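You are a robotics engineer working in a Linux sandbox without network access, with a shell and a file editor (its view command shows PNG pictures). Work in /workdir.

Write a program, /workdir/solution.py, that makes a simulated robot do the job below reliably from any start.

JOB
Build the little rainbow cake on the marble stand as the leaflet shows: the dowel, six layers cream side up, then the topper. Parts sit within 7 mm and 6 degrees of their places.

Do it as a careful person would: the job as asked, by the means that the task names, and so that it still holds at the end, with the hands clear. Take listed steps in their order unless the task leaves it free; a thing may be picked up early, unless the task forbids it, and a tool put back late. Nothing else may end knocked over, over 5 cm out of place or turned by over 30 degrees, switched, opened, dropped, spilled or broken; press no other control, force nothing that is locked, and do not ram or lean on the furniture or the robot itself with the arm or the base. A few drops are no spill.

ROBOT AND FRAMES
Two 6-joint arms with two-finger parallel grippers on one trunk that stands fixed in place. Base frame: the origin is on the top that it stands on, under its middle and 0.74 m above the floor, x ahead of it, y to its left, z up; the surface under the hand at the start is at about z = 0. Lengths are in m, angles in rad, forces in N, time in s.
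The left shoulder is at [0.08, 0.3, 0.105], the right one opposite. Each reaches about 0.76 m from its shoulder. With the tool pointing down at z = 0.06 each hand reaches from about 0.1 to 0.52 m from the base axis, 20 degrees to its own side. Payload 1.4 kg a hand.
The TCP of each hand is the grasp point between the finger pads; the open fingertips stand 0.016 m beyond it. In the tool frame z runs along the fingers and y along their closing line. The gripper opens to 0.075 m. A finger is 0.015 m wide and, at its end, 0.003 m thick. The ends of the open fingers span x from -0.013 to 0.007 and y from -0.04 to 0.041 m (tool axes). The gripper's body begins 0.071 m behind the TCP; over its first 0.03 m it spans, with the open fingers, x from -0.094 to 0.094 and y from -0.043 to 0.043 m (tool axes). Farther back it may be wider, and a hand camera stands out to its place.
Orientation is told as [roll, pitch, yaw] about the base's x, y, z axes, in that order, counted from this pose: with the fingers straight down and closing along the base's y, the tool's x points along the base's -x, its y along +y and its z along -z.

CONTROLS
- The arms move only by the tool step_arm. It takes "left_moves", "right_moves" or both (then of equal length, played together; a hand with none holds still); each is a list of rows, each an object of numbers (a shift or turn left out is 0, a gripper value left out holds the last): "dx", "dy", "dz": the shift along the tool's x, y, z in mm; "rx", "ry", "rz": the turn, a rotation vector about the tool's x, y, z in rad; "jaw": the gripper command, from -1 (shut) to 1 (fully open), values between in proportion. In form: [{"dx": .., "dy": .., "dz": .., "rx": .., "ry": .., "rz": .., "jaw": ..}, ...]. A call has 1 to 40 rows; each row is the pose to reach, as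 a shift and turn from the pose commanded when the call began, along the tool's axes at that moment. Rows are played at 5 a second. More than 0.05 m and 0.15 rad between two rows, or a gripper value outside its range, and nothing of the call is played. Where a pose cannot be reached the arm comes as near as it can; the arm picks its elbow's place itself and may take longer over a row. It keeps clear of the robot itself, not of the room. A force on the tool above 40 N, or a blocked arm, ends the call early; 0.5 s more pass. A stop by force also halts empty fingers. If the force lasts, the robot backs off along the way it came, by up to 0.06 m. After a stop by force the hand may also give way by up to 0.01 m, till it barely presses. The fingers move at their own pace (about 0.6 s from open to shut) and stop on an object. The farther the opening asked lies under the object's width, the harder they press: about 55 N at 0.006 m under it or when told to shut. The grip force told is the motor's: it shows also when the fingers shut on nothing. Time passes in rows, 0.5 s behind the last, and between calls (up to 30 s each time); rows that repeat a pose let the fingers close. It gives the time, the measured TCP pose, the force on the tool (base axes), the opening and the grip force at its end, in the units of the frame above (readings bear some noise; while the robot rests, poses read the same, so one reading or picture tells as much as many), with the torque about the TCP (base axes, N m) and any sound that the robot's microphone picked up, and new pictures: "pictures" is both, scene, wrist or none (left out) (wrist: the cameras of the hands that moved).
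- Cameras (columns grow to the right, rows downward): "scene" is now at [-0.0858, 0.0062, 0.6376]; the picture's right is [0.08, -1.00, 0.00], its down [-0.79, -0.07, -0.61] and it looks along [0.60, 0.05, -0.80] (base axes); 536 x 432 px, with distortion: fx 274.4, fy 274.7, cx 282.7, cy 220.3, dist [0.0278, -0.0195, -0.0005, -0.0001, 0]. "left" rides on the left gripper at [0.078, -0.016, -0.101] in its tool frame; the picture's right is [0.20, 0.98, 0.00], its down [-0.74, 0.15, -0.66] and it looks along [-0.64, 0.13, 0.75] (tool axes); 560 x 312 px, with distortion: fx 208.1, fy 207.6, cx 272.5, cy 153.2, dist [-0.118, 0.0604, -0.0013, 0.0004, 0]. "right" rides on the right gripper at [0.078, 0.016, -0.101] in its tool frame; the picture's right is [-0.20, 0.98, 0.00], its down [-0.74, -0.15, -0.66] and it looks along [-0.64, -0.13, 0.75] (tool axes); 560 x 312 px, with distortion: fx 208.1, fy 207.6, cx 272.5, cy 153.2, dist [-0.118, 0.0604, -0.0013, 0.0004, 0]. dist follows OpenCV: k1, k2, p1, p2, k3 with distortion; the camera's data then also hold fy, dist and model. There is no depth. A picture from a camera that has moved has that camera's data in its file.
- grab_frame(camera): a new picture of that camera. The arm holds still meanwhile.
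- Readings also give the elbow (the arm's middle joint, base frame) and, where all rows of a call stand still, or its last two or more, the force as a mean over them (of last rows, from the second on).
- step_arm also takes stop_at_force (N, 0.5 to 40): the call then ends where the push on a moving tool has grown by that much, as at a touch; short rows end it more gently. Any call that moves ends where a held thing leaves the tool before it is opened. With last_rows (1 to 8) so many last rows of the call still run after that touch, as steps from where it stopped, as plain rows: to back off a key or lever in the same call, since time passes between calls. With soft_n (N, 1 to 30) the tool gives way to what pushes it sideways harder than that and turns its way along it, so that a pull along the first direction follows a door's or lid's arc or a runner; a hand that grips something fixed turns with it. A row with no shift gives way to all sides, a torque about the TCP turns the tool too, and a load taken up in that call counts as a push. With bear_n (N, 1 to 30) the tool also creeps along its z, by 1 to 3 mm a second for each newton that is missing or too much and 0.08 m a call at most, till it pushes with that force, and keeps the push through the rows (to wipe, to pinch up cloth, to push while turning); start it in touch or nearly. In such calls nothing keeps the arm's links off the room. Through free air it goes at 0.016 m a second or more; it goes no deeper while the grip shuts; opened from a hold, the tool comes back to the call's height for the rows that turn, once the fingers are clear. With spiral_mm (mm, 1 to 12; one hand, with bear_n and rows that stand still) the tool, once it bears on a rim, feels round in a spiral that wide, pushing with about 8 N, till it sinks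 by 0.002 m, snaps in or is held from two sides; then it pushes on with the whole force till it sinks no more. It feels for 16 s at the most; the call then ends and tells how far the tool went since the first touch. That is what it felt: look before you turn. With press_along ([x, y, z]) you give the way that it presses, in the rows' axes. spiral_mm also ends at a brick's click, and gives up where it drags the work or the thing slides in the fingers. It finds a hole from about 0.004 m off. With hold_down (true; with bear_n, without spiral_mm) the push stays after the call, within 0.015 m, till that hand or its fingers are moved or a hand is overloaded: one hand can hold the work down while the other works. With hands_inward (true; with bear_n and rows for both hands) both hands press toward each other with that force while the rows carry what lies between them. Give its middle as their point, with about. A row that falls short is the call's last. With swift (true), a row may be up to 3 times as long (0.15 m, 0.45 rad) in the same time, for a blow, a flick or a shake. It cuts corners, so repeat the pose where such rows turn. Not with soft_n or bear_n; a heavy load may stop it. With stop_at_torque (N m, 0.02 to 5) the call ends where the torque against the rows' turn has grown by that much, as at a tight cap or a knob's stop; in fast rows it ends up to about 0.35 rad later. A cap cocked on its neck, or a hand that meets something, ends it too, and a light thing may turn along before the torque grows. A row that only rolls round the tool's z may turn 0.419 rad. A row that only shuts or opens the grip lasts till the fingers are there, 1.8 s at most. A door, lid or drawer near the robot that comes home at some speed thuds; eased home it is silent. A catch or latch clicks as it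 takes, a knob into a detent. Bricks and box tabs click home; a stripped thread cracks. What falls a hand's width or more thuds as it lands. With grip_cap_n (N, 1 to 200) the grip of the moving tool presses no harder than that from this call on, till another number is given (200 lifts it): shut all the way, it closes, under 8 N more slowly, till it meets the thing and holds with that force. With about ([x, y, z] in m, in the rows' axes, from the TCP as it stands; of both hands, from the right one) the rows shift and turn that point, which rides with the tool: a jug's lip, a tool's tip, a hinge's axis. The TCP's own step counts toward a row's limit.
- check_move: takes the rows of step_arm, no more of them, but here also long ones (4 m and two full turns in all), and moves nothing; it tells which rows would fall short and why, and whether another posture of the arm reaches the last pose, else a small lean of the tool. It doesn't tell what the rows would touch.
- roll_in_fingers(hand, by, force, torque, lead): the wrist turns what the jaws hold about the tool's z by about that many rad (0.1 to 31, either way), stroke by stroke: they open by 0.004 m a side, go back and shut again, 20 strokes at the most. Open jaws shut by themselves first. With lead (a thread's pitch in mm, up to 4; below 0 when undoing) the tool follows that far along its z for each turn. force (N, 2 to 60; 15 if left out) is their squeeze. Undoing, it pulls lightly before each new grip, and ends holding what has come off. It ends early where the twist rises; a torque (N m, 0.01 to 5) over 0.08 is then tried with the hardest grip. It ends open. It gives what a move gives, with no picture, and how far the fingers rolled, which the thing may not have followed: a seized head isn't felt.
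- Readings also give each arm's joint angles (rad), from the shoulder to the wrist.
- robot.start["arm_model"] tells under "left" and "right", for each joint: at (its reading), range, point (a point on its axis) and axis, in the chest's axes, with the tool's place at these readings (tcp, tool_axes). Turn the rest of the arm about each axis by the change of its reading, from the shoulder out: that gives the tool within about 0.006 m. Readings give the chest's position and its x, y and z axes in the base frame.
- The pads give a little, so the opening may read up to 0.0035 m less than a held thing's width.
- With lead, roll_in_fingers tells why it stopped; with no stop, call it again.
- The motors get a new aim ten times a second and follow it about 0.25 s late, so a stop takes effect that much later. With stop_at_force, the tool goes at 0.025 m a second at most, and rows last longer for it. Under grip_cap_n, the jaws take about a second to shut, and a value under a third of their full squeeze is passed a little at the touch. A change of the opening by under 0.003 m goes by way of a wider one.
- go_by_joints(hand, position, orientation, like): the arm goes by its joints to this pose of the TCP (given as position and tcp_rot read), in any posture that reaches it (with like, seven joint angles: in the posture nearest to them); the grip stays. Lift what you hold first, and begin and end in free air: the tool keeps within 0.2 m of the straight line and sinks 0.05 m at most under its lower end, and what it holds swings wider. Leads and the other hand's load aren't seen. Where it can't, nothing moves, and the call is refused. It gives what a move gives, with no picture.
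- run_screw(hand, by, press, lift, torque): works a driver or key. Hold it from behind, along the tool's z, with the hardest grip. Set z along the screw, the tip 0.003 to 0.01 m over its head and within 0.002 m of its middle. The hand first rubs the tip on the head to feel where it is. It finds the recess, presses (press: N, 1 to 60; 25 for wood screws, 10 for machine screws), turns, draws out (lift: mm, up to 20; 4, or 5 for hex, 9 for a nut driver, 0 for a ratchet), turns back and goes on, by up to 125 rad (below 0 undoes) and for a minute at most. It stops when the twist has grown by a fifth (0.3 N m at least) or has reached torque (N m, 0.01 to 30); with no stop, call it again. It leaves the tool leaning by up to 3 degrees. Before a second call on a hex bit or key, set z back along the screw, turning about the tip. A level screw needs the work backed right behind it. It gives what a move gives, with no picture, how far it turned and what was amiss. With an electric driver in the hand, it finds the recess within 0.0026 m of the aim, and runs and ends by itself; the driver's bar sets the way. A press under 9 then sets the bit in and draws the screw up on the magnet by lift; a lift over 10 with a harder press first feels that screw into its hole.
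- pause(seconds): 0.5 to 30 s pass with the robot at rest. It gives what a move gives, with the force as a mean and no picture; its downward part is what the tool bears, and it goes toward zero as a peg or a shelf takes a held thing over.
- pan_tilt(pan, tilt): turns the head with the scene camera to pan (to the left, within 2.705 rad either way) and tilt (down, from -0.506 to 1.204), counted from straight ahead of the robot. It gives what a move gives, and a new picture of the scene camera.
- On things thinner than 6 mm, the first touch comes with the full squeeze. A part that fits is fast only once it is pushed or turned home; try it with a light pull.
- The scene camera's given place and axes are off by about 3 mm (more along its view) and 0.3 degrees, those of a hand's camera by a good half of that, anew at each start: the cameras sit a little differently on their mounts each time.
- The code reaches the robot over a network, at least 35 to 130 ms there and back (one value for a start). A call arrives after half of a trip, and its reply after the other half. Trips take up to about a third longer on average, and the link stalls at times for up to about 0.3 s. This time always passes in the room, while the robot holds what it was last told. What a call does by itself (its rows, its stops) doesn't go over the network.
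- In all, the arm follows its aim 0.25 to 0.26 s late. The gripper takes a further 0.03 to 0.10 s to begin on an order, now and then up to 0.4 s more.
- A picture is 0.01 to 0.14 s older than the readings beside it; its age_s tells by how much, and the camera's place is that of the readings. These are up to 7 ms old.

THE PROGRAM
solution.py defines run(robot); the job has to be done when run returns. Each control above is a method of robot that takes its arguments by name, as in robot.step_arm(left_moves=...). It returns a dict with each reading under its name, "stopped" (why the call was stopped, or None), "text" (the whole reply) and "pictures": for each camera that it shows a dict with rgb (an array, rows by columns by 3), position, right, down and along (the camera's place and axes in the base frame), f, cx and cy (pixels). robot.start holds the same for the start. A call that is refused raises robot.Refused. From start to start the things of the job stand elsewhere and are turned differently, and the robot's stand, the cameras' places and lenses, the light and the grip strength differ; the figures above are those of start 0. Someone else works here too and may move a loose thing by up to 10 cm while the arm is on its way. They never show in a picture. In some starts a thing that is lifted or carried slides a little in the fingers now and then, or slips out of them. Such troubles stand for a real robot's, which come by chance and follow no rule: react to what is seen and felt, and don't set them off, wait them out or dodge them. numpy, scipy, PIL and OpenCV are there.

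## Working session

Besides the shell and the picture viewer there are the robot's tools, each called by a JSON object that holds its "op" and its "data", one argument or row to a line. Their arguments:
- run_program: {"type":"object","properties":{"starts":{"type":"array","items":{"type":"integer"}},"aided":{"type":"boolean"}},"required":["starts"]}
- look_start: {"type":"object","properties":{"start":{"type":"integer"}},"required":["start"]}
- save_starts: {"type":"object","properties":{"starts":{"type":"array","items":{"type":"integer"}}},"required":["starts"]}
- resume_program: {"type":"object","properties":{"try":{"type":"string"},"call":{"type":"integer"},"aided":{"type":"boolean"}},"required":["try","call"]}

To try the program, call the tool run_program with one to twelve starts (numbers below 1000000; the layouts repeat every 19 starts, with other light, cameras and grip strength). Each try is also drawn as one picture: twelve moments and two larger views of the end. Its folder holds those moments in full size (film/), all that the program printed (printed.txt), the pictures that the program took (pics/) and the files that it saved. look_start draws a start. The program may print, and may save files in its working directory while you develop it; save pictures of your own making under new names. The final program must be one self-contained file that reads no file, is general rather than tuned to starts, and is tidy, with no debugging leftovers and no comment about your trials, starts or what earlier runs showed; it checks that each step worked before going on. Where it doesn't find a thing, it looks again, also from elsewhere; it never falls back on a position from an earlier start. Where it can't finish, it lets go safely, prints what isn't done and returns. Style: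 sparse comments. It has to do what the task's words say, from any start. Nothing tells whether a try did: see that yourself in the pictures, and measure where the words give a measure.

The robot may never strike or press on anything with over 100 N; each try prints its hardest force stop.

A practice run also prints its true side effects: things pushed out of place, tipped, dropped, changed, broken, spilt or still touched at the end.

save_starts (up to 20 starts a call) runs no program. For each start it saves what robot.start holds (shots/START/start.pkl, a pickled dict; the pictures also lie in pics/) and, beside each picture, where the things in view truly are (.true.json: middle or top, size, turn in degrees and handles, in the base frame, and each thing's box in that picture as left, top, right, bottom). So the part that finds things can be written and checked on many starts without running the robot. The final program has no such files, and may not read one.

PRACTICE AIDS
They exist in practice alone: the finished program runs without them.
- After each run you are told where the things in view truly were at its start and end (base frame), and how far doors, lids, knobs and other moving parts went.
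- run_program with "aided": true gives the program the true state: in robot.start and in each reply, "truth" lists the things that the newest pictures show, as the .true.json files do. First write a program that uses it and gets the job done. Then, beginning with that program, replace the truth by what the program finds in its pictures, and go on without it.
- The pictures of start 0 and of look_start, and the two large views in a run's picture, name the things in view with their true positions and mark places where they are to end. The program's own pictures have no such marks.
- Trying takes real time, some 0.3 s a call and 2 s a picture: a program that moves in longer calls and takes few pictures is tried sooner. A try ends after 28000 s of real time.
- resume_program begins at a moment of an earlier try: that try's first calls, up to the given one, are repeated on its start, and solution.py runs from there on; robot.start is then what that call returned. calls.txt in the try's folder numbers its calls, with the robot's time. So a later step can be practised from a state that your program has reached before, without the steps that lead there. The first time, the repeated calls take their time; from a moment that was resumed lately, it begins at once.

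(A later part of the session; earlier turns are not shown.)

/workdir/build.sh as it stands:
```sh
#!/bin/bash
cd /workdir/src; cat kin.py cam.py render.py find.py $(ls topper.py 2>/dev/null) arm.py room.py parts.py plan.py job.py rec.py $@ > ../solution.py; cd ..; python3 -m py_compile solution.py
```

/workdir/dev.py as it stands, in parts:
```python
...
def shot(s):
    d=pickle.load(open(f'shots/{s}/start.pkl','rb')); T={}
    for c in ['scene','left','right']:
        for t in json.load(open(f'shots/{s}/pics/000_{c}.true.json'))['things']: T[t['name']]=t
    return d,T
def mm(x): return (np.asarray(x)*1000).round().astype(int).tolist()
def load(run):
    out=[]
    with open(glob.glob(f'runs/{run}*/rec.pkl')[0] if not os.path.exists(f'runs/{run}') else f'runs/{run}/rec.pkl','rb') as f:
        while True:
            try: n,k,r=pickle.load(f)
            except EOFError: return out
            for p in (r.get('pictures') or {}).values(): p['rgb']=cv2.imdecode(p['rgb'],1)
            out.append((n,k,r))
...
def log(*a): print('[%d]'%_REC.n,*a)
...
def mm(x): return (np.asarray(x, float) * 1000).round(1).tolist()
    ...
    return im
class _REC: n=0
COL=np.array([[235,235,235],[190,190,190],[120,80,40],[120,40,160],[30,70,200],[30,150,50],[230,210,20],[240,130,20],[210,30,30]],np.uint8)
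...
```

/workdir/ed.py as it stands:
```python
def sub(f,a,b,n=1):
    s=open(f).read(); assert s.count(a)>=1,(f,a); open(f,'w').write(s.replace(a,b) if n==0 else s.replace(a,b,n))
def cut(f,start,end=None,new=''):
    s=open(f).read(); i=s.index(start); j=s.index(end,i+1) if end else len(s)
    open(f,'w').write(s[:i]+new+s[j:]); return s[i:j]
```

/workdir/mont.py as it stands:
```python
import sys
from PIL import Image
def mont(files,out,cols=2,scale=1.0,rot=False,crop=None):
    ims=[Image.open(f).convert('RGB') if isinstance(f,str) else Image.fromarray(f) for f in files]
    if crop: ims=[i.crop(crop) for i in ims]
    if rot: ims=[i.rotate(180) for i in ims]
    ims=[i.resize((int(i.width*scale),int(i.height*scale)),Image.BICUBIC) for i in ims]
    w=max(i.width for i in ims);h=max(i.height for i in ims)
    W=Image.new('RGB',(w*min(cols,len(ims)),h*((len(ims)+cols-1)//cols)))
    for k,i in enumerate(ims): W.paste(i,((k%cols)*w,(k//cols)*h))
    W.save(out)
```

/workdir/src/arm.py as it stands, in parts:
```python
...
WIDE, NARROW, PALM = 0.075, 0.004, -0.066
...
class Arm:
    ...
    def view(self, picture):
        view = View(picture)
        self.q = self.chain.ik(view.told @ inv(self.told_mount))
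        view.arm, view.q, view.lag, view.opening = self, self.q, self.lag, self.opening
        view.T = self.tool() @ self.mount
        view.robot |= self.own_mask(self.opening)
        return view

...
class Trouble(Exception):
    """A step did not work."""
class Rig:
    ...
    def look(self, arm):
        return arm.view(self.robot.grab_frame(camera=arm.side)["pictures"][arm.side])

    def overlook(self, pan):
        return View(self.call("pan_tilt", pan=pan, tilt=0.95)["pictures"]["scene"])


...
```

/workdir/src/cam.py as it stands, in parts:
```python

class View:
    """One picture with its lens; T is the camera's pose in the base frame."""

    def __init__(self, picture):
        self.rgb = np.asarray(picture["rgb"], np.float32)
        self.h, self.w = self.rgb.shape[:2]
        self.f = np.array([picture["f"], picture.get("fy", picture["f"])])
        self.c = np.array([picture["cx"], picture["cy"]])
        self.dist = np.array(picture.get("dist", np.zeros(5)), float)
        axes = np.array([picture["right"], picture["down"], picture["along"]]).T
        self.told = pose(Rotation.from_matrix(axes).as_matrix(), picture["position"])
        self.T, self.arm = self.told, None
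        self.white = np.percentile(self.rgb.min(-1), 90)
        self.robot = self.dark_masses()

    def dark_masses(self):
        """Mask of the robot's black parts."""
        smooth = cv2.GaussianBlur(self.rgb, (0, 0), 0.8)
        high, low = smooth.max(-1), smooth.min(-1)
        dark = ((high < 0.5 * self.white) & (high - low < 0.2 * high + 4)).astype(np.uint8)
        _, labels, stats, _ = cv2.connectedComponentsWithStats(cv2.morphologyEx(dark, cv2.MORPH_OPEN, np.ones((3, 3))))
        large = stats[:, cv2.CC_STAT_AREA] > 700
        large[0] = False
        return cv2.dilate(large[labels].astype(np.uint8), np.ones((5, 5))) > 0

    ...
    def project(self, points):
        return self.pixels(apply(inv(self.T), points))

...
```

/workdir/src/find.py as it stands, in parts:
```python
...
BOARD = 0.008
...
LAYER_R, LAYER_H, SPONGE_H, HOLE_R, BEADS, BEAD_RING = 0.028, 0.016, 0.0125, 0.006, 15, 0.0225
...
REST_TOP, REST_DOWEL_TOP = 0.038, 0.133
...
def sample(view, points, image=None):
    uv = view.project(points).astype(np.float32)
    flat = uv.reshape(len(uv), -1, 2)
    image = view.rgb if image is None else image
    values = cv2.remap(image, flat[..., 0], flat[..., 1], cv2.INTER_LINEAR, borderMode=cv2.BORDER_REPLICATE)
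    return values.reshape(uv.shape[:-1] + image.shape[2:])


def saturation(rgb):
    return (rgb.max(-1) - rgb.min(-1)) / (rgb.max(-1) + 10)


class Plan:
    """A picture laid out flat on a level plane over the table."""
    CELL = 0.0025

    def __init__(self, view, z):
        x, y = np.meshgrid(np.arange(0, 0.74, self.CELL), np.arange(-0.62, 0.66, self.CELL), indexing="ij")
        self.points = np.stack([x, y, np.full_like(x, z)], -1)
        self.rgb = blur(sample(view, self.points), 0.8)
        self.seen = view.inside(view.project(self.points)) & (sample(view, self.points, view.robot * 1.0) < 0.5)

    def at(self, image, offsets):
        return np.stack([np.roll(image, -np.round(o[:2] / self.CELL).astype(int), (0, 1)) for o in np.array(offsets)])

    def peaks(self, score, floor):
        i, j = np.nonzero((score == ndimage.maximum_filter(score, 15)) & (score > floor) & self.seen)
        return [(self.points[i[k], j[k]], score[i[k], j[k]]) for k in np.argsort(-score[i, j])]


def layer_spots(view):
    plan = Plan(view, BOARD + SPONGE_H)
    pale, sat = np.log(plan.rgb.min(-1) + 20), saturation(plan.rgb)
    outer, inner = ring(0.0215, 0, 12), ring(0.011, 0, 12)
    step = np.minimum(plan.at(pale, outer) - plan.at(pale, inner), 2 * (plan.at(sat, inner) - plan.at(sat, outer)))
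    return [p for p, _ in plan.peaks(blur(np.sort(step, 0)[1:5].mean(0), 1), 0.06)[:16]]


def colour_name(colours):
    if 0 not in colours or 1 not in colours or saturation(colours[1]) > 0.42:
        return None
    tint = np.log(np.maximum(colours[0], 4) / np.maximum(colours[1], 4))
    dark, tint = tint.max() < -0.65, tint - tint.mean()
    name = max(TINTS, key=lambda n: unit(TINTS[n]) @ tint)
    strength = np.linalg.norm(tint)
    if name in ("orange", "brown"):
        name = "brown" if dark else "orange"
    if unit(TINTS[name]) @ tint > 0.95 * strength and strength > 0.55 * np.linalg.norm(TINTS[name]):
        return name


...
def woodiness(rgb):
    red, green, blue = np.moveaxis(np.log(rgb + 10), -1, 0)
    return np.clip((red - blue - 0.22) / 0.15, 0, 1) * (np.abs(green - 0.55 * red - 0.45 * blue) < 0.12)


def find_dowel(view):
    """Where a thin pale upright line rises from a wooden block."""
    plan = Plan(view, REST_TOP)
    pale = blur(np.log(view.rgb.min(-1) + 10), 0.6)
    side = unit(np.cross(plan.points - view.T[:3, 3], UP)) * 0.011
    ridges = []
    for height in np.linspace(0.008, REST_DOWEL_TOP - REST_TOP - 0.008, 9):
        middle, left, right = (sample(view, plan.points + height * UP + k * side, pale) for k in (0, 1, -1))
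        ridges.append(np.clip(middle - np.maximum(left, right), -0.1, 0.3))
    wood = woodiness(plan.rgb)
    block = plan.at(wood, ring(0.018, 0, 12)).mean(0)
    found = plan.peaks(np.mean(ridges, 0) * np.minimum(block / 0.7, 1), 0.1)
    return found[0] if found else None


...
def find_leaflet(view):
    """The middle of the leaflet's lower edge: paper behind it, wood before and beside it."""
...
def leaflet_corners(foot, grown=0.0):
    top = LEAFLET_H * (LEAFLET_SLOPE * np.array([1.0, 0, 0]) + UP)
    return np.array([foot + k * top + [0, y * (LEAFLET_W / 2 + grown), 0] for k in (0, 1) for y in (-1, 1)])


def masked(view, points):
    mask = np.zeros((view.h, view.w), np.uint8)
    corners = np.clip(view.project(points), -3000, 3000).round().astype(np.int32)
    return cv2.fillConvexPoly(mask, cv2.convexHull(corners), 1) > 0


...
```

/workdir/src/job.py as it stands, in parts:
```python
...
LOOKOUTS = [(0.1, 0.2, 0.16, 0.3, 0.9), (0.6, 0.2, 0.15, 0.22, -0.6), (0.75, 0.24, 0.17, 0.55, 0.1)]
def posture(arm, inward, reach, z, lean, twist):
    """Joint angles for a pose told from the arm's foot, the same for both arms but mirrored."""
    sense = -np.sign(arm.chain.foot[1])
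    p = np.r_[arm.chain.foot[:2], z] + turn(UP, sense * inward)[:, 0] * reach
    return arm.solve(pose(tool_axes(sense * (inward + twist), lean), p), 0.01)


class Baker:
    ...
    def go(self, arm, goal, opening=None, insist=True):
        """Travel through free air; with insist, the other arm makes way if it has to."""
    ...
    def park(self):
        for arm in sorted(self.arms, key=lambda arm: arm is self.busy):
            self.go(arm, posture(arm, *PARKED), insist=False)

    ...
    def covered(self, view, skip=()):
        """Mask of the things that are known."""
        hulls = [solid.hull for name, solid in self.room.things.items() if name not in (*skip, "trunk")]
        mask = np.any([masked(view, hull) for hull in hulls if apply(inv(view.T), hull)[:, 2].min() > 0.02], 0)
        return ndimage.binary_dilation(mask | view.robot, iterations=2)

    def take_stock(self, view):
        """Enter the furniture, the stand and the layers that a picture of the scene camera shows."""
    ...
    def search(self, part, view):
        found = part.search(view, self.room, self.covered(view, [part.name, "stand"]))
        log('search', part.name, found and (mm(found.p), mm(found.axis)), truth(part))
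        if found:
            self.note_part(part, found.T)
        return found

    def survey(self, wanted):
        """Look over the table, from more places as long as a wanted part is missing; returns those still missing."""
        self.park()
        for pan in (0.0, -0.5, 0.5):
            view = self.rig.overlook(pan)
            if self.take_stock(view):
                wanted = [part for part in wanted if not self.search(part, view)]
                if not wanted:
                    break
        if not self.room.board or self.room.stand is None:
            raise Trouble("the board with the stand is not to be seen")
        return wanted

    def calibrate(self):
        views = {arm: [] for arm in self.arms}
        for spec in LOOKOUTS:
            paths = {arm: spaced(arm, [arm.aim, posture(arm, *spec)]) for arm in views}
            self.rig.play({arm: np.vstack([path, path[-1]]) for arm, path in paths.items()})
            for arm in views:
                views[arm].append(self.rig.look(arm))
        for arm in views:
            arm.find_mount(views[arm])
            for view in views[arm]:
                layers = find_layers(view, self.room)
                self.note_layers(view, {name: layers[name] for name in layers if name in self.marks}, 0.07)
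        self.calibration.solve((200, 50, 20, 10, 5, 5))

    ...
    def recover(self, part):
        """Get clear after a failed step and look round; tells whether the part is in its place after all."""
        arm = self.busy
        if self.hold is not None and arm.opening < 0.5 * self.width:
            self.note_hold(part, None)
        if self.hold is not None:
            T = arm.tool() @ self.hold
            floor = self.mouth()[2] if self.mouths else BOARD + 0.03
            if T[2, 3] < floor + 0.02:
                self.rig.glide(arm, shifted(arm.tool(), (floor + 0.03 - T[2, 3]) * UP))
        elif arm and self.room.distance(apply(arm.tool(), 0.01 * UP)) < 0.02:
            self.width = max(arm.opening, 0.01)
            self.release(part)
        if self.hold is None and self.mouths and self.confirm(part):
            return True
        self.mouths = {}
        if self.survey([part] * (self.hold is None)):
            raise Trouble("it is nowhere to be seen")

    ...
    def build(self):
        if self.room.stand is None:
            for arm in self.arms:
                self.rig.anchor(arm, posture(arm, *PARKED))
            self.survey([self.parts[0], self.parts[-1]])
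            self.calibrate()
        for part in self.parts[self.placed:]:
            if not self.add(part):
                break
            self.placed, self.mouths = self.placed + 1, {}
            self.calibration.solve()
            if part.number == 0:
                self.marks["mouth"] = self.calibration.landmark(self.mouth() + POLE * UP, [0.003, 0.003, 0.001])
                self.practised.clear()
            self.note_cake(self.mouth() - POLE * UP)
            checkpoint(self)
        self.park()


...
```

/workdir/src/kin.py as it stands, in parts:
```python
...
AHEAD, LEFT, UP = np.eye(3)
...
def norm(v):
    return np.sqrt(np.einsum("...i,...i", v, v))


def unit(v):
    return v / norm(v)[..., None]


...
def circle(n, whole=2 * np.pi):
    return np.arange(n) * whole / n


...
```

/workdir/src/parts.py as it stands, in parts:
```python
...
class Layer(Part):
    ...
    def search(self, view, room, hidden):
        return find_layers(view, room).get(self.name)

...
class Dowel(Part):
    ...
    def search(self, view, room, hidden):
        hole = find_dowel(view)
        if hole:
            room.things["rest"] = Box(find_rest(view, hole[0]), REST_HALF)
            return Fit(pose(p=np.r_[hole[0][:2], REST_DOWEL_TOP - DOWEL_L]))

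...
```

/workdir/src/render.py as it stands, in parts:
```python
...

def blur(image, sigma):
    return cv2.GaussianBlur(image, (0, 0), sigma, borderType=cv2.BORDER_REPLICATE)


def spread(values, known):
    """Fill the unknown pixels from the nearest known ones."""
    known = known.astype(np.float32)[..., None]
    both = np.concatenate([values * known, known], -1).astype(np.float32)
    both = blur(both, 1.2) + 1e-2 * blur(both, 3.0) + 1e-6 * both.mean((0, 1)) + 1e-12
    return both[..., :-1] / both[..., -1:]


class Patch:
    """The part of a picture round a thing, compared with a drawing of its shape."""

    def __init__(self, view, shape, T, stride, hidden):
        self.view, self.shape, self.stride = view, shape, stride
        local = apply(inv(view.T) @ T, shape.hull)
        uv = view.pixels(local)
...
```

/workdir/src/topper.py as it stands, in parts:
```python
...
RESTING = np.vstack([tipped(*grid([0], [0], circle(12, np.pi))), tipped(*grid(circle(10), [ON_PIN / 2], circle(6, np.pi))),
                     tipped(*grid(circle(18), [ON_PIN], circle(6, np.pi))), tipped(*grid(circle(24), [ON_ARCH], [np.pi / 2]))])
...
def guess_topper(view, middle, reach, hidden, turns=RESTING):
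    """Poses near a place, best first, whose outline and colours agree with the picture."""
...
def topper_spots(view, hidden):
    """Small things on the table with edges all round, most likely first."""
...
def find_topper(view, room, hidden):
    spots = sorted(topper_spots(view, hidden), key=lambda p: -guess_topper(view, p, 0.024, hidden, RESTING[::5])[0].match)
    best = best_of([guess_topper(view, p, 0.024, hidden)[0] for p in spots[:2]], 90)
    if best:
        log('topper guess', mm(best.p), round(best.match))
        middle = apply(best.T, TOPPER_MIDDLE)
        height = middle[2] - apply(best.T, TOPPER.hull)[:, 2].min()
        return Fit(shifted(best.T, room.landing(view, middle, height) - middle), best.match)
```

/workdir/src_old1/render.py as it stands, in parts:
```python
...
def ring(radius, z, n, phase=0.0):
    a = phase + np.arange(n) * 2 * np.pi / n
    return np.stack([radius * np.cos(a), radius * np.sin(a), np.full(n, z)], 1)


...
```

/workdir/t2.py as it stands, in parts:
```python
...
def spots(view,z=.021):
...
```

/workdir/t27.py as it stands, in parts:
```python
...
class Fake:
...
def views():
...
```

View /workdir/v/a.png

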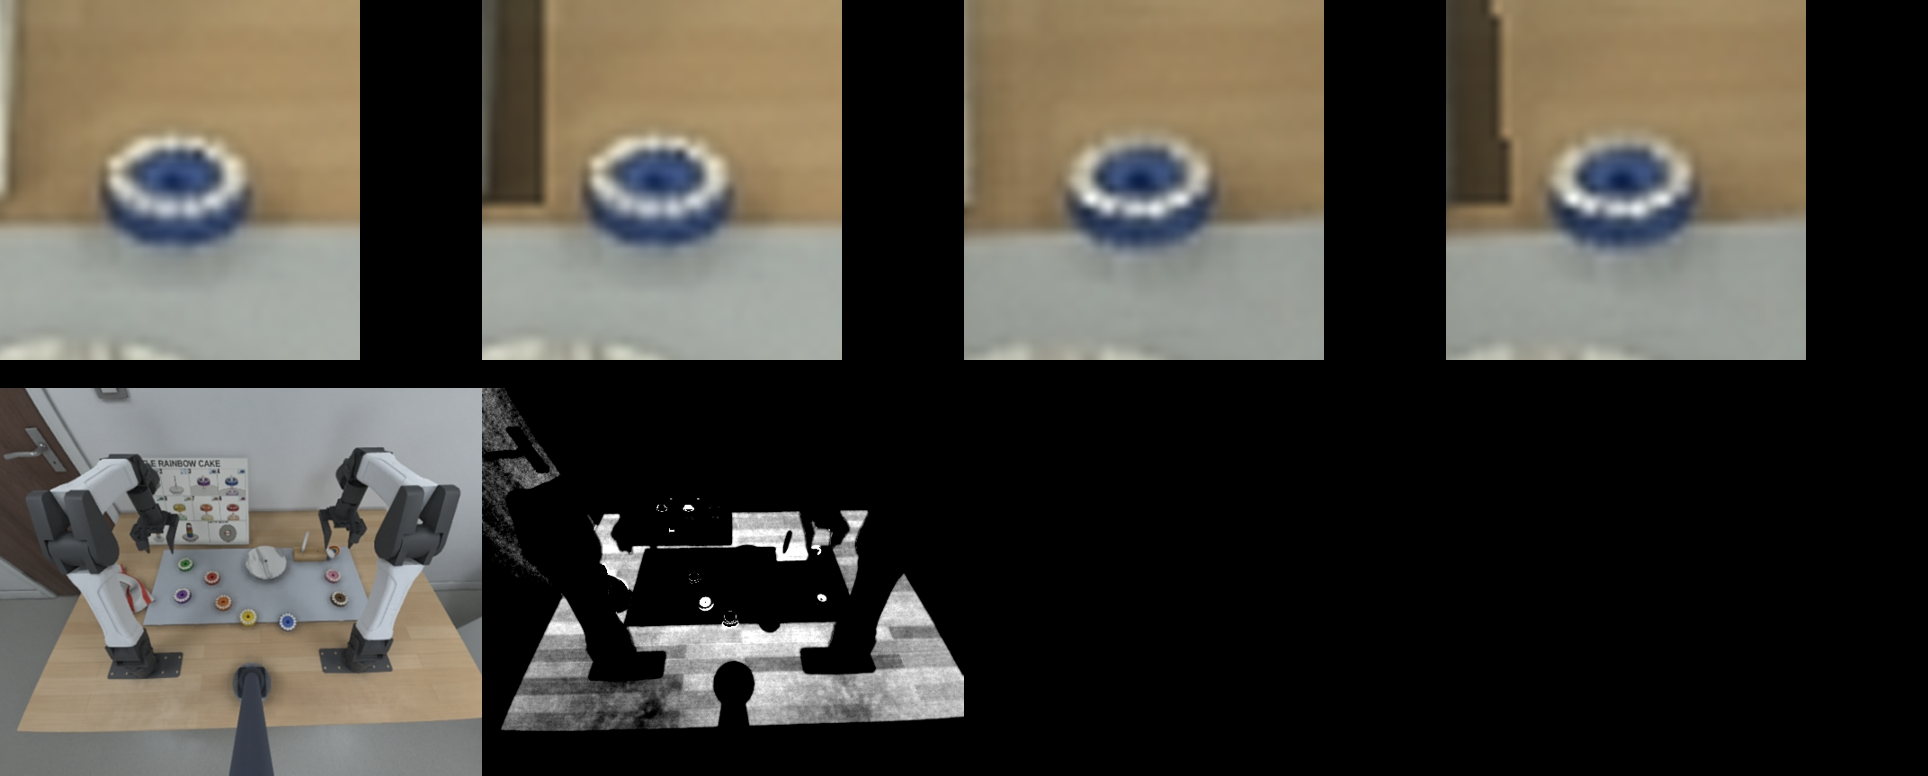

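```bash
cd /workdir && cat > t28.py <<'EOF'
from t27 import *
def cast(rgb):
    rgb=blur(rgb,1.5); w=np.percentile(rgb.min(-1),90)
    m=(saturation(rgb)<.2)&(rgb.min(-1)>.6*w); c=np.median(rgb[m]/rgb[m].mean(-1,keepdims=True),0); return c.round(3).tolist(),round(float(m.mean()),2),round(float(w))
for s in range(20):
    d,T=shot(s); print(s,*[ '%s %.2f %d |'%(np.round(c[0],2),c[1],c[2]) for c in [cast(View(d['pictures'][c]).rgb) for c in ('scene','left','right')]])
R=load('012_start8')
for side in ('left','right'):
    cs=[cast(r['pictures'][side]['rgb'].astype(np.float32)) for n,k,r in R if side in (r.get('pictures') or {})]
    a=np.array([c[0]+[c[1],c[2]] for c in cs]); print(side,a.min(0),a.max(0),a.std(0))
EOF
python3 t28.py
```

```text
0 [1.06 0.99 0.95] 0.43 172 | [1.05 0.99 0.96] 0.49 158 | [1.03 1.   0.97] 0.42 147 |
1 [1.07 1.01 0.92] 0.48 172 | [1.03 1.02 0.95] 0.49 150 | [1.06 1.   0.94] 0.42 186 |
2 [1.02 1.03 0.95] 0.53 188 | [1.03 1.   0.97] 0.51 169 | [0.99 1.   1.01] 0.46 182 |
3 [1.06 1.   0.93] 0.41 113 | [1.03 1.01 0.96] 0.44 164 | [1.06 1.   0.94] 0.42 159 |
4 [1.04 1.01 0.95] 0.47 163 | [1.03 1.01 0.96] 0.49 182 | [1.01 1.02 0.97] 0.50 186 |
5 [1.06 1.   0.94] 0.53 171 | [1.08 1.   0.93] 0.47 156 | [1.02 1.   0.98] 0.48 178 |
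6 [1.05 1.   0.95] 0.50 138 | [1.01 1.   0.99] 0.51 161 | [1.04 1.   0.96] 0.40 149 |
7 [1.09 0.98 0.93] 0.52 180 | [1.06 0.99 0.95] 0.48 188 | [1.05 0.99 0.96] 0.39 185 |
8 [1.03 1.01 0.96] 0.49 181 | [1.06 1.01 0.93] 0.46 175 | [1.02 1.   0.98] 0.46 204 |
9 [1.06 1.01 0.93] 0.57 148 | [1.07 1.   0.92] 0.40 150 | [1.05 1.01 0.94] 0.48 147 |
10 [1.03 0.99 0.98] 0.49 187 | [1.   0.99 1.01] 0.50 167 | [1.03 0.99 0.98] 0.45 177 |
11 [1.08 1.   0.93] 0.48 140 | [1.11 0.99 0.9 ] 0.34 149 | [1.06 1.   0.94] 0.46 145 |
12 [1.03 1.   0.97] 0.53 163 | [1.05 1.   0.95] 0.44 139 | [1.05 0.99 0.95] 0.45 153 |
13 [1.05 1.   0.95] 0.48 144 | [1.04 1.   0.95] 0.43 163 | [1.04 1.   0.96] 0.43 170 |
14 [1.05 1.01 0.94] 0.49 172 | [1.03 1.01 0.95] 0.46 214 | [1.04 1.01 0.95] 0.47 193 |
15 [0.97 1.   1.02] 0.56 159 | [1.   1.02 0.98] 0.47 172 | [0.99 1.01 1.  ] 0.48 164 |
16 [1.01 1.01 0.98] 0.60 182 | [1.06 1.   0.94] 0.45 190 | [1.07 1.   0.94] 0.55 179 |
17 [1.04 1.01 0.95] 0.55 188 | [1.07 1.01 0.93] 0.44 155 | [1.02 1.01 0.97] 0.47 173 |
18 [1.08 1.   0.92] 0.50 133 | [1.05 1.01 0.94] 0.46 169 | [1.06 1.   0.94] 0.47 171 |
19 [1.02 1.   0.98] 0.51 143 | [0.99 1.01 1.  ] 0.51 162 | [1.03 1.   0.96] 0.40 208 |
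left [  1.033   1.004   0.919   0.45  148.   ] [  1.071   1.008   0.963   0.7   197.   ] [ 0.0119  0.0009  0.0132  0.057  10.6564]
right [  0.997   1.003   0.954   0.3   181.   ] [  1.042   1.005   1.002   0.58  227.   ] [ 0.0077  0.0005  0.0083  0.0567 11.021 ]
```

```bash
cd /workdir && python3 - <<'EOF'
from ed import *
sub('src/cam.py','''class View:''','''def blur(image, sigma):
    return cv2.GaussianBlur(image, (0, 0), sigma, borderType=cv2.BORDER_REPLICATE)


def saturation(rgb):
    return (rgb.max(-1) - rgb.min(-1)) / (rgb.max(-1) + 10)


def balanced(rgb):
    """The picture with its pale, plain areas brought to one tint and brightness."""
    some, tint = blur(rgb, 1.5)[::4, ::4], [1.04, 1.0, 0.96]
    white = np.percentile(some.min(-1), 90) + 1
    plain = some[(saturation(some) < 0.22) & (some.min(-1) > 0.6 * white)]
    cast = np.median(np.vstack([plain / plain.mean(-1, keepdims=True), [tint] * 500]), 0)
    return rgb * (tint / cast * np.clip(170 / white, 0.8, 1.4)).astype(np.float32)


class View:''')
sub('src/cam.py','self.rgb = np.asarray(picture["rgb"], np.float32)','self.rgb = balanced(np.asarray(picture["rgb"], np.float32))')
sub('src/cam.py','''        self.white = np.percentile(self.rgb.min(-1), 90)
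''','')
sub('src/cam.py','smooth = cv2.GaussianBlur(self.rgb, (0, 0), 0.8)','smooth = blur(self.rgb, 0.8)')
sub('src/cam.py','0.5 * self.white','0.5 * np.percentile(low, 90)')
cut('src/render.py','def blur(','def spread(')
cut('src/find.py','def saturation(','class Plan')
cut('src/find.py','def layer_spots(','def colour_name','''def layer_spots(view):
    """Pale rings round coloured middles; a tilted layer's ring looks narrower."""
    plan = Plan(view, BOARD + SPONGE_H)
    pale, plain = np.log(plan.rgb.min(-1) + 20), -2 * saturation(plan.rgb)
    inner, *outer = (np.array([plan.at(x, ring(r, 0, 12)) for x in (pale, plain)]) for r in (0.0095, 0.0175, 0.022))
    step = (np.array(outer) - inner).min(1).max(0)
    return [p for p, _ in plan.peaks(blur(np.sort(step, 0)[1:5].mean(0), 1), 0.06)[:16]]


''')
EOF
python3 t27.py | sed 's/np\.[a-z]*[0-9]*//g' | cut -c1-330
```

```text
008_start11 11 1.7 []
008_start16 16 1.5 []
008_start2 2 1.5 []
011_start4 4 1.7 []
012_start8 8 1.9 []
shot 0 1.6 []
shot 1 1.6 []
shot 2 1.7 []
shot 3 1.6 []
shot 4 1.7 []
shot 5 1.6 []
shot 6 1.5 []
shot 7 1.5 []
shot 8 1.6 []
shot 9 1.7 []
shot 10 1.7 []
shot 11 1.7 []
shot 12 1.7 []
shot 13 2.0 []
shot 14 1.7 []
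shot 15 1.8 []
shot 16 2.0 [('brown', [256.0, -400.0, 16.0], 0, ('spot', 106.7, 'pink', (0.89), {(0): array([138.,  88.,  97.]), (1): array([175., 157., 144.])}))]
shot 17 2.0 []
shot 18 1.7 []
shot 19 2.0 []
```

```bash
cd /workdir && cat > t29.py <<'EOF'
from t27 import *
import sys
for j,(run,s,d,v) in enumerate(views()):
    if j%2!=int(sys.argv[1]): continue
    b=Baker(Fake(d)); T=shot(s)[1]; b.take_stock(v); fd=b.search(b.parts[0],v); c=np.array(T['rainbow topper']['centre'])
    hid=b.covered(v,['topper','stand','rest']); t=time.time()
    sp=topper_spots(v,hid); co=[guess_topper(v,p,.024,hid,RESTING[::5])[0].match for p in sp]; t1=time.time()
    o=np.argsort(co)[::-1][:4]; uv=v.project(c).astype(int)
    print(run,s,T['rainbow topper']['tilt'],'hid',hid[uv[1]-6:uv[1]+7,uv[0]-6:uv[0]+7].mean().round(1),'dowel',fd and mm(norm(fd.p[:2]-T['cake dowel']['centre'][:2])),[('*' if norm(sp[i]-c)<.04 else '')+'%d:%d/%d'%(i,co[i],guess_topper(v,sp[i],.024,hid)[0].match) for i in o],round(t1-t,1),round(time.time()-t1,1))
EOF
python3 t29.py 0 > v/o0 & python3 t29.py 1 > v/o1; wait; cat v/o0 v/o1
```

```text
Traceback (most recent call last):
  File "/workdir/t29.py", line 5, in <module>
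    b=Baker(Fake(d)); T=shot(s)[1]; b.take_stock(v); fd=b.search(b.parts[0],v); c=np.array(T['rainbow topper']['centre'])
                                                        ~~~~~~~~^^^^^^^^^^^^^^
  File "src/job.py", line 111, in search
    log('search', part.name, found and (mm(found.p), mm(found.axis)), truth(part))
                                                                      ~~~~~^^^^^^
  File "/workdir/dev.py", line 41, in truth
    t = _REC.truth.get({'dowel': 'cake dowel', 'topper': 'rainbow topper'}.get(part.name, part.name + ' sponge layer'))
        ^^^^^^^^^^
AttributeError: type object '_REC' has no attribute 'truth'
Traceback (most recent call last):
  File "/workdir/t29.py", line 5, in <module>
    b=Baker(Fake(d)); T=shot(s)[1]; b.take_stock(v); fd=b.search(b.parts[0],v); c=np.array(T['rainbow topper']['centre'])
                                                        ~~~~~~~~^^^^^^^^^^^^^^
  File "src/job.py", line 111, in search
    log('search', part.name, found and (mm(found.p), mm(found.axis)), truth(part))
                                                                      ~~~~~^^^^^^
  File "/workdir/dev.py", line 41, in truth
    t = _REC.truth.get({'dowel': 'cake dowel', 'topper': 'rainbow topper'}.get(part.name, part.name + ' sponge layer'))
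        ^^^^^^^^^^
AttributeError: type object '_REC' has no attribute 'truth'
```

```bash
cd /workdir && sed -i 's/^class _REC: n=0/class _REC: n=0; truth={}/' dev.py; python3 t29.py 0 > v/o0 & python3 t29.py 1 > v/o1; wait; cat v/o0 v/o1
```

```text
008_start11 11 125 hid 0.2 dowel 3.5 ['2:68/68', '*3:65/108', '7:65/69', '*0:62/108'] 1.3 3.1
008_start2 2 0 hid 0.2 dowel 6.5 ['*1:145/208', '*0:139/213', '5:61/61', '3:57/58'] 1.5 3.1
012_start8 8 0 hid 0.0 dowel 7.0 ['*0:169/268', '2:66/66', '3:43/43', '7:35/44'] 1.3 2.8
shot 1 0 hid 0.0 dowel 8.9 ['*0:115/301', '6:54/58', '7:43/43', '3:35/35'] 1.3 2.8
shot 3 0 hid 0.0 dowel 4.7 ['*2:217/282', '*1:203/283', '5:38/48', '0:22/32'] 1.3 2.9
shot 5 0 hid 0.0 dowel 10.3 ['2:228/241', '*1:216/244', '4:67/71', '5:47/47'] 1.3 2.9
shot 7 0 hid 0.1 dowel 3.2 ['*0:162/229', '2:56/64', '6:35/35', '3:28/35'] 1.2 2.8
shot 9 44 hid 0.0 dowel 5.5 ['*1:156/193', '0:75/75', '7:71/74', '3:45/46'] 1.2 2.8
shot 11 125 hid 0.5 dowel 3.5 ['0:75/75', '6:51/51', '*2:43/53', '7:40/43'] 1.2 2.8
shot 13 0 hid 0.0 dowel 4.3 ['*3:123/274', '*2:112/271', '0:95/111', '5:56/63'] 1.3 2.8
shot 15 44 hid 0.0 dowel 5.1 ['*4:188/188', '*3:166/177', '5:66/70', '7:52/60'] 1.2 2.7
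shot 17 28 hid 0.0 dowel 4.0 ['*0:225/225', '4:53/53', '1:45/50', '5:26/31'] 1.2 2.7
shot 19 44 hid 1.0 dowel 8.6 ['3:46/57', '4:33/40', '0:30/32', '6:19/19'] 1.2 2.9
008_start16 16 44 hid 0.0 dowel 2.9 ['*1:195/206', '4:53/59', '0:52/63', '7:41/42'] 1.3 3.2
011_start4 4 44 hid 0.0 dowel 7.0 ['*0:86/186', '6:60/60', '3:55/58', '4:41/44'] 1.4 3.0
shot 0 44 hid 1.0 dowel 3.8 ['4:52/58', '0:32/32', '5:31/43', '2:11/16'] 1.3 2.9
shot 2 0 hid 0.1 dowel 4.3 ['*2:142/218', '*3:141/215', '0:79/89', '4:58/64'] 1.3 3.0
shot 4 44 hid 0.0 dowel 4.3 ['5:66/72', '*0:60/167', '7:51/51', '2:36/36'] 1.2 2.8
shot 6 44 hid 0.5 dowel 14.9 ['*3:131/131', '2:60/61', '4:53/53', '5:49/49'] 1.3 2.9
shot 8 0 hid 0.0 dowel 5.2 ['*0:171/241', '5:66/71', '6:54/61', '1:33/37'] 1.3 2.9
shot 10 44 hid 0.0 dowel 8.9 ['*2:208/208', '0:79/93', '7:48/62', '3:44/45'] 1.3 2.9
shot 12 44 hid 0.0 dowel 749.9 ['*2:159/202', '0:85/102', '4:76/77', '6:22/29'] 1.2 2.8
shot 14 123 hid 0.3 dowel 16.0 ['*1:119/119', '6:56/61', '4:52/58', '3:48/49'] 1.2 2.7
shot 16 44 hid 0.0 dowel 143.6 ['*3:186/187', '7:56/58', '2:51/55', '6:38/44'] 1.2 2.7
shot 18 0 hid 0.0 dowel 4.7 ['*1:165/270', '0:104/112', '5:74/74', '6:53/55'] 1.2 2.8
```

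```bash
cd /workdir && cat > t30.py <<'EOF'
from t27 import *
ims=[]
def fd(view):
    plan = Plan(view, REST_TOP)
    pale = blur(np.log(view.rgb.min(-1) + 10), 0.6)
    side = unit(np.cross(plan.points - view.T[:3, 3], UP)) * 0.011
    ridges = []
    for height in np.linspace(0.008, REST_DOWEL_TOP - REST_TOP - 0.008, 9):
        middle, left, right = (sample(view, plan.points + height * UP + k * side, pale) for k in (0, 1, -1))
        ridges.append(np.clip(middle - np.maximum(left, right), -0.1, 0.3))
    wood = woodiness(plan.rgb)
    block = plan.at(wood, ring(0.018, 0, 12)).mean(0)
    return plan.peaks(np.mean(ridges, 0) * np.minimum(block / 0.7, 1), 0.05)
for j,(run,s,d,v) in enumerate(views()):
    T=shot(s)[1]; c=np.array(T['cake dowel']['centre']); lf=find_leaflet(v); v.robot|=masked(v,leaflet_corners(lf[0],.02))
    pk=fd(v); print(run,s,[(int(norm((p-c)[:2])*1000),round(float(x),2)) for p,x in pk[:3]])
    if run=='shot' and s in (12,16):
        im=v.rgb.clip(0,255).astype(np.uint8).copy(); cv2.circle(im,tuple(int(x) for x in v.project(pk[0][0])),6,(255,0,0)); ims.append(im)
mont(ims,'v/a.png',2,1.5)
EOF
python3 t30.py
```

```text
008_start11 11 [(5, 0.3), (3, 0.3), (4, 0.3)]
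008_start16 16 [(2, 0.3), (4, 0.3), (11, 0.3)]
008_start2 2 [(6, 0.3), (4, 0.3), (3, 0.3)]
011_start4 4 [(9, 0.3), (14, 0.3), (9, 0.3)]
012_start8 8 [(6, 0.3), (31, 0.28), (619, 0.13)]
shot 0 [(6, 0.3), (3, 0.3), (7, 0.3)]
shot 1 [(11, 0.3), (8, 0.3), (11, 0.3)]
shot 2 [(4, 0.3), (2, 0.3), (1, 0.3)]
shot 3 [(4, 0.3), (4, 0.3), (6, 0.3)]
shot 4 [(4, 0.3), (291, 0.12), (324, 0.1)]
shot 5 [(10, 0.3), (8, 0.3), (6, 0.3)]
shot 6 [(14, 0.27), (650, 0.17), (72, 0.1)]
shot 7 [(3, 0.3), (3, 0.3), (1, 0.3)]
shot 8 [(5, 0.3), (344, 0.11), (466, 0.07)]
shot 9 [(5, 0.26), (318, 0.17), (577, 0.13)]
shot 10 [(8, 0.3), (9, 0.3), (6, 0.3)]
shot 11 [(5, 0.3), (3, 0.3), (4, 0.3)]
shot 12 [(749, 0.26), (9, 0.23), (800, 0.09)]
shot 13 [(4, 0.3), (750, 0.23), (807, 0.1)]
shot 14 [(15, 0.27), (331, 0.21), (195, 0.1)]
shot 15 [(5, 0.3), (6, 0.3), (5, 0.3)]
shot 16 [(143, 0.18), (614, 0.16), (653, 0.12)]
shot 17 [(4, 0.3), (4, 0.3), (2, 0.3)]
shot 18 [(4, 0.3), (10, 0.3), (6, 0.3)]
shot 19 [(8, 0.3), (6, 0.3), (8, 0.3)]
```

View /workdir/v/a.png

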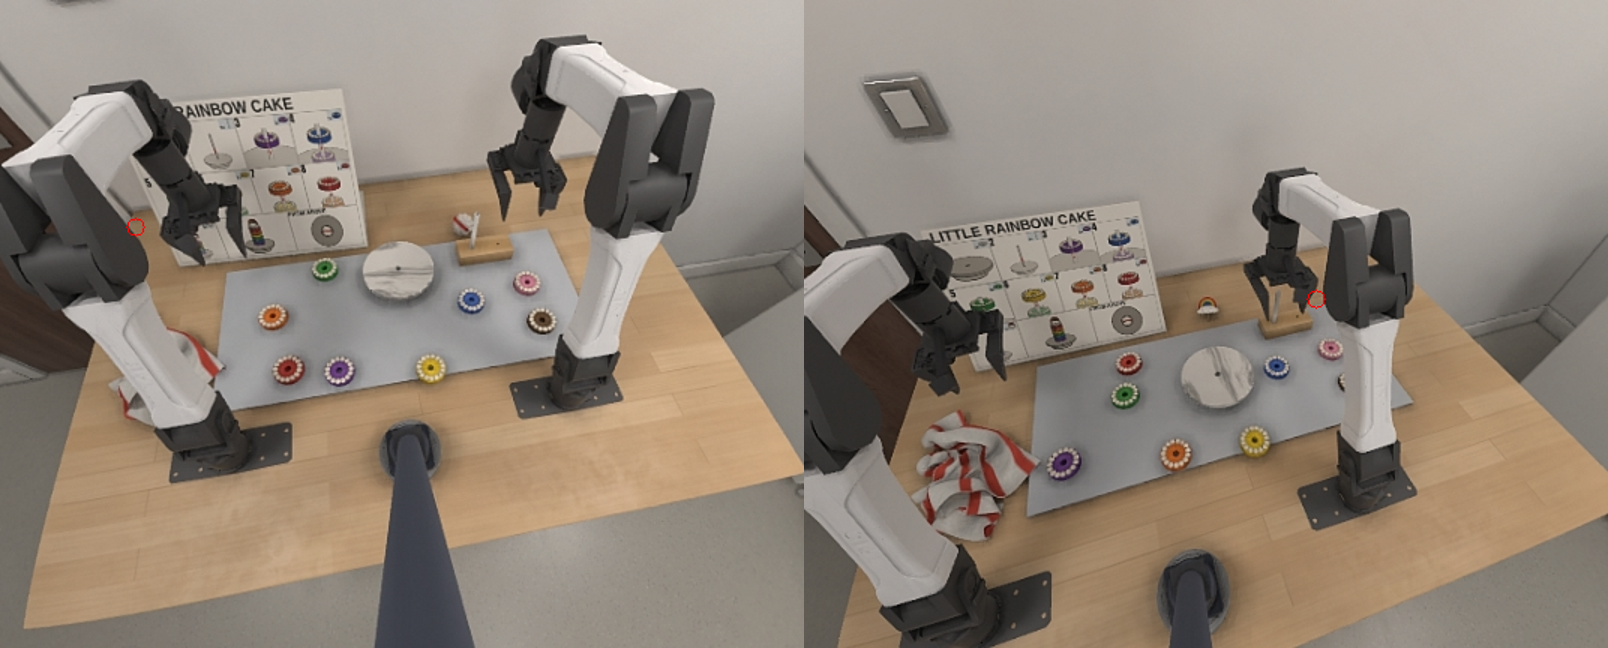

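```bash
cd /workdir && python3 - <<'EOF'
from ed import *
sub('src/find.py','''    pale = blur(np.log(view.rgb.min(-1) + 10), 0.6)
    side''','''    pale = blur(np.log(np.where(view.robot, 150, view.rgb.min(-1)) + 10), 0.6)
    side''')
sub('src/find.py','ridges.append(np.clip(middle - np.maximum(left, right), -0.1, 0.3))','ridges.append(np.tanh(4 * np.maximum(middle - np.maximum(left, right), -0.1)))')
sub('src/find.py','np.minimum(block / 0.7, 1), 0.1)','np.minimum(block / 0.7, 1), 0.45)')
sub('src/topper.py','for p in spots[:2]], 90)','for p in spots[:4]], 90)')
sub('src/job.py','[part.name, "stand"]','[part.name, "stand", "rest"]')
cut('src/job.py','    def survey(','    def calibrate','''    def lookouts(self):
        """Pictures of the table from the head and then, once the arms are calibrated, from the hands."""
        self.park()
        for pan in (0.0, -0.5, 0.5):
            view = self.rig.overlook(pan)
            if self.take_stock(view):
                yield view
        if not self.room.board or self.room.stand is None:
            raise Trouble("the board with the stand is not to be seen")
        for arm, spec in itertools.product(self.arms, LOOKOUTS * bool(self.calibration.sightings)):
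            self.go(arm, posture(arm, *spec), NARROW)
            yield self.rig.look(arm)

    def survey(self, *wanted):
        """Look from one place after another till the wanted parts are found."""
        for view in self.lookouts():
            wanted = [part for part in wanted if not self.search(part, view)]
            if not wanted:
                return True

''')
sub('src/job.py','if self.survey([part] * (self.hold is None)):','if not self.survey(*[part] * (self.hold is None)):')
sub('src/job.py','self.survey([self.parts[0], self.parts[-1]])','self.survey(self.parts[0], self.parts[-1])')
EOF
cat > t30.py <<'EOF'
from t27 import *
for j,(run,s,d,v) in enumerate(views()):
    T=shot(s)[1]; c=np.array(T['cake dowel']['centre']); lf=find_leaflet(v); v.robot|=masked(v,leaflet_corners(lf[0],.02))
    pk=find_dowel(v); print(s,pk and (int(norm((pk[0]-c)[:2])*1000),round(float(pk[1]),2)),end='; ')
EOF
python3 t30.py; ./build.sh
```

```text
11 (3, 0.94); 16 (9, 0.91); 2 (1, 0.95); 4 (9, 0.92); 8 (5, 0.9); 0 (8, 0.96); 1 (1, 0.97); 2 (4, 0.98); 3 (15, 0.97); 4 (4, 0.9); 5 (6, 0.94); 6 (14, 0.85); 7 (4, 0.97); 8 (5, 0.92); 9 (3, 0.78); 10 (4, 0.97); 11 (3, 0.97); 12 (9, 0.74); 13 (4, 0.94); 14 (15, 0.86); 15 (5, 0.95); 16 (614, 0.48); 17 (4, 0.94); 18 (10, 0.94); 19 (1, 0.98); 
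```

{"op": "run_program", "data": {
  "starts": [8],
  "aided": true
}}

```text
start 8: the program ran to its end; ended at 180 s after 86 calls; force stops 0; side effects: cake purple is still touched; picture: runs/013_start8/film.png
truly, at the start (base frame, m): marble cake stand middle [0.395, -0.053, 0.025], turned 173.0 degrees; cake dowel middle [0.451, -0.205, 0.074], turned -89.0 degrees; purple sponge layer middle [0.364, 0.126, 0.017], turned 31.0 degrees; blue sponge layer middle [0.613, -0.24, 0.008], turned -142.0 degrees; green sponge layer middle [0.418, 0.262, 0.017], turned -83.0 degrees; yellow sponge layer middle [0.443, -0.354, 0.016], turned 54.0 degrees; orange sponge layer middle [0.212, 0.173, 0.017], turned 153.0 degrees; red sponge layer middle [0.182, -0.033, 0.016], turned 171.0 degrees; rainbow topper middle [0.313, -0.211, 0.039], turned -53.0 degrees; pink sponge layer middle [0.352, -0.306, 0.016], turned -89.0 degrees; dowel rest middle [0.451, -0.235, 0.023], turned -89.0 degrees; brown sponge layer middle [0.257, -0.308, 0.016], turned -89.0 degrees; tea towel middle [0.285, 0.447, 0.021], its own corners [[0.403, 0.466, 0.001], [0.276, 0.52, 0.001], [0.217, 0.379, 0.001], [0.244, 0.337, 0.0]], 22% lying open; rainbow cake leaflet middle [0.624, 0.236, 0.133], turned -90.0 degrees; grey backdrop board middle [0.338, -0.036, 0.004], turned -89.0 degrees
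truly, at the end (base frame, m): marble cake stand middle [0.395, -0.053, 0.025], turned 173.0 degrees; cake dowel middle [0.396, -0.053, 0.078], turned -66.0 degrees; purple sponge layer middle [0.393, -0.053, 0.145], turned 10.0 degrees; blue sponge layer middle [0.613, -0.24, 0.008], turned -142.0 degrees; green sponge layer middle [0.418, 0.262, 0.017], turned -83.0 degrees; yellow sponge layer middle [0.443, -0.354, 0.016], turned 54.0 degrees; orange sponge layer middle [0.212, 0.172, 0.017], turned 153.0 degrees; red sponge layer middle [0.182, -0.033, 0.016], turned 171.0 degrees; rainbow topper middle [0.313, -0.211, 0.039], turned -53.0 degrees; grey backdrop board middle [0.338, -0.036, 0.004], turned -89.0 degrees; dowel rest middle [0.451, -0.235, 0.023], turned -89.0 degrees; pink sponge layer middle [0.352, -0.306, 0.016], turned -89.0 degrees; brown sponge layer middle [0.257, -0.308, 0.016], turned -89.0 degrees; rainbow cake leaflet middle [0.624, 0.236, 0.133], turned -90.0 degrees
purple: the right hand does not see it in the fingers
purple: the left hand does not see its place
purple: the left hand does not see its place
t):
  File "solution.py", line 1865, in run
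    else: _run(Recorder(robot))
          ~~~~^^^^^^^^^^^^^^^^^
  File "solution.py", line 1828, in run
    Baker(robot).build()
    ~~~~~~~~~~~~~~~~~~^^
  File "solution.py", line 1815, in build
    if not self.add(part):
           ~~~~~~~~^^^^^^
  File "solution.py", line 1806, in add
    trouble_hook(self)
    ~~~~~~~~~~~~^^^^^^
  File "solution.py", line 1890, in trouble_hook
    if _TROUBLES[0] >= _MAXT: raise RuntimeError('too many troubles')
                              ^^^^^^^^^^^^^^^^^^^^^^^^^^^^^^^^^^^^^^^
RuntimeError: too many troubles
```

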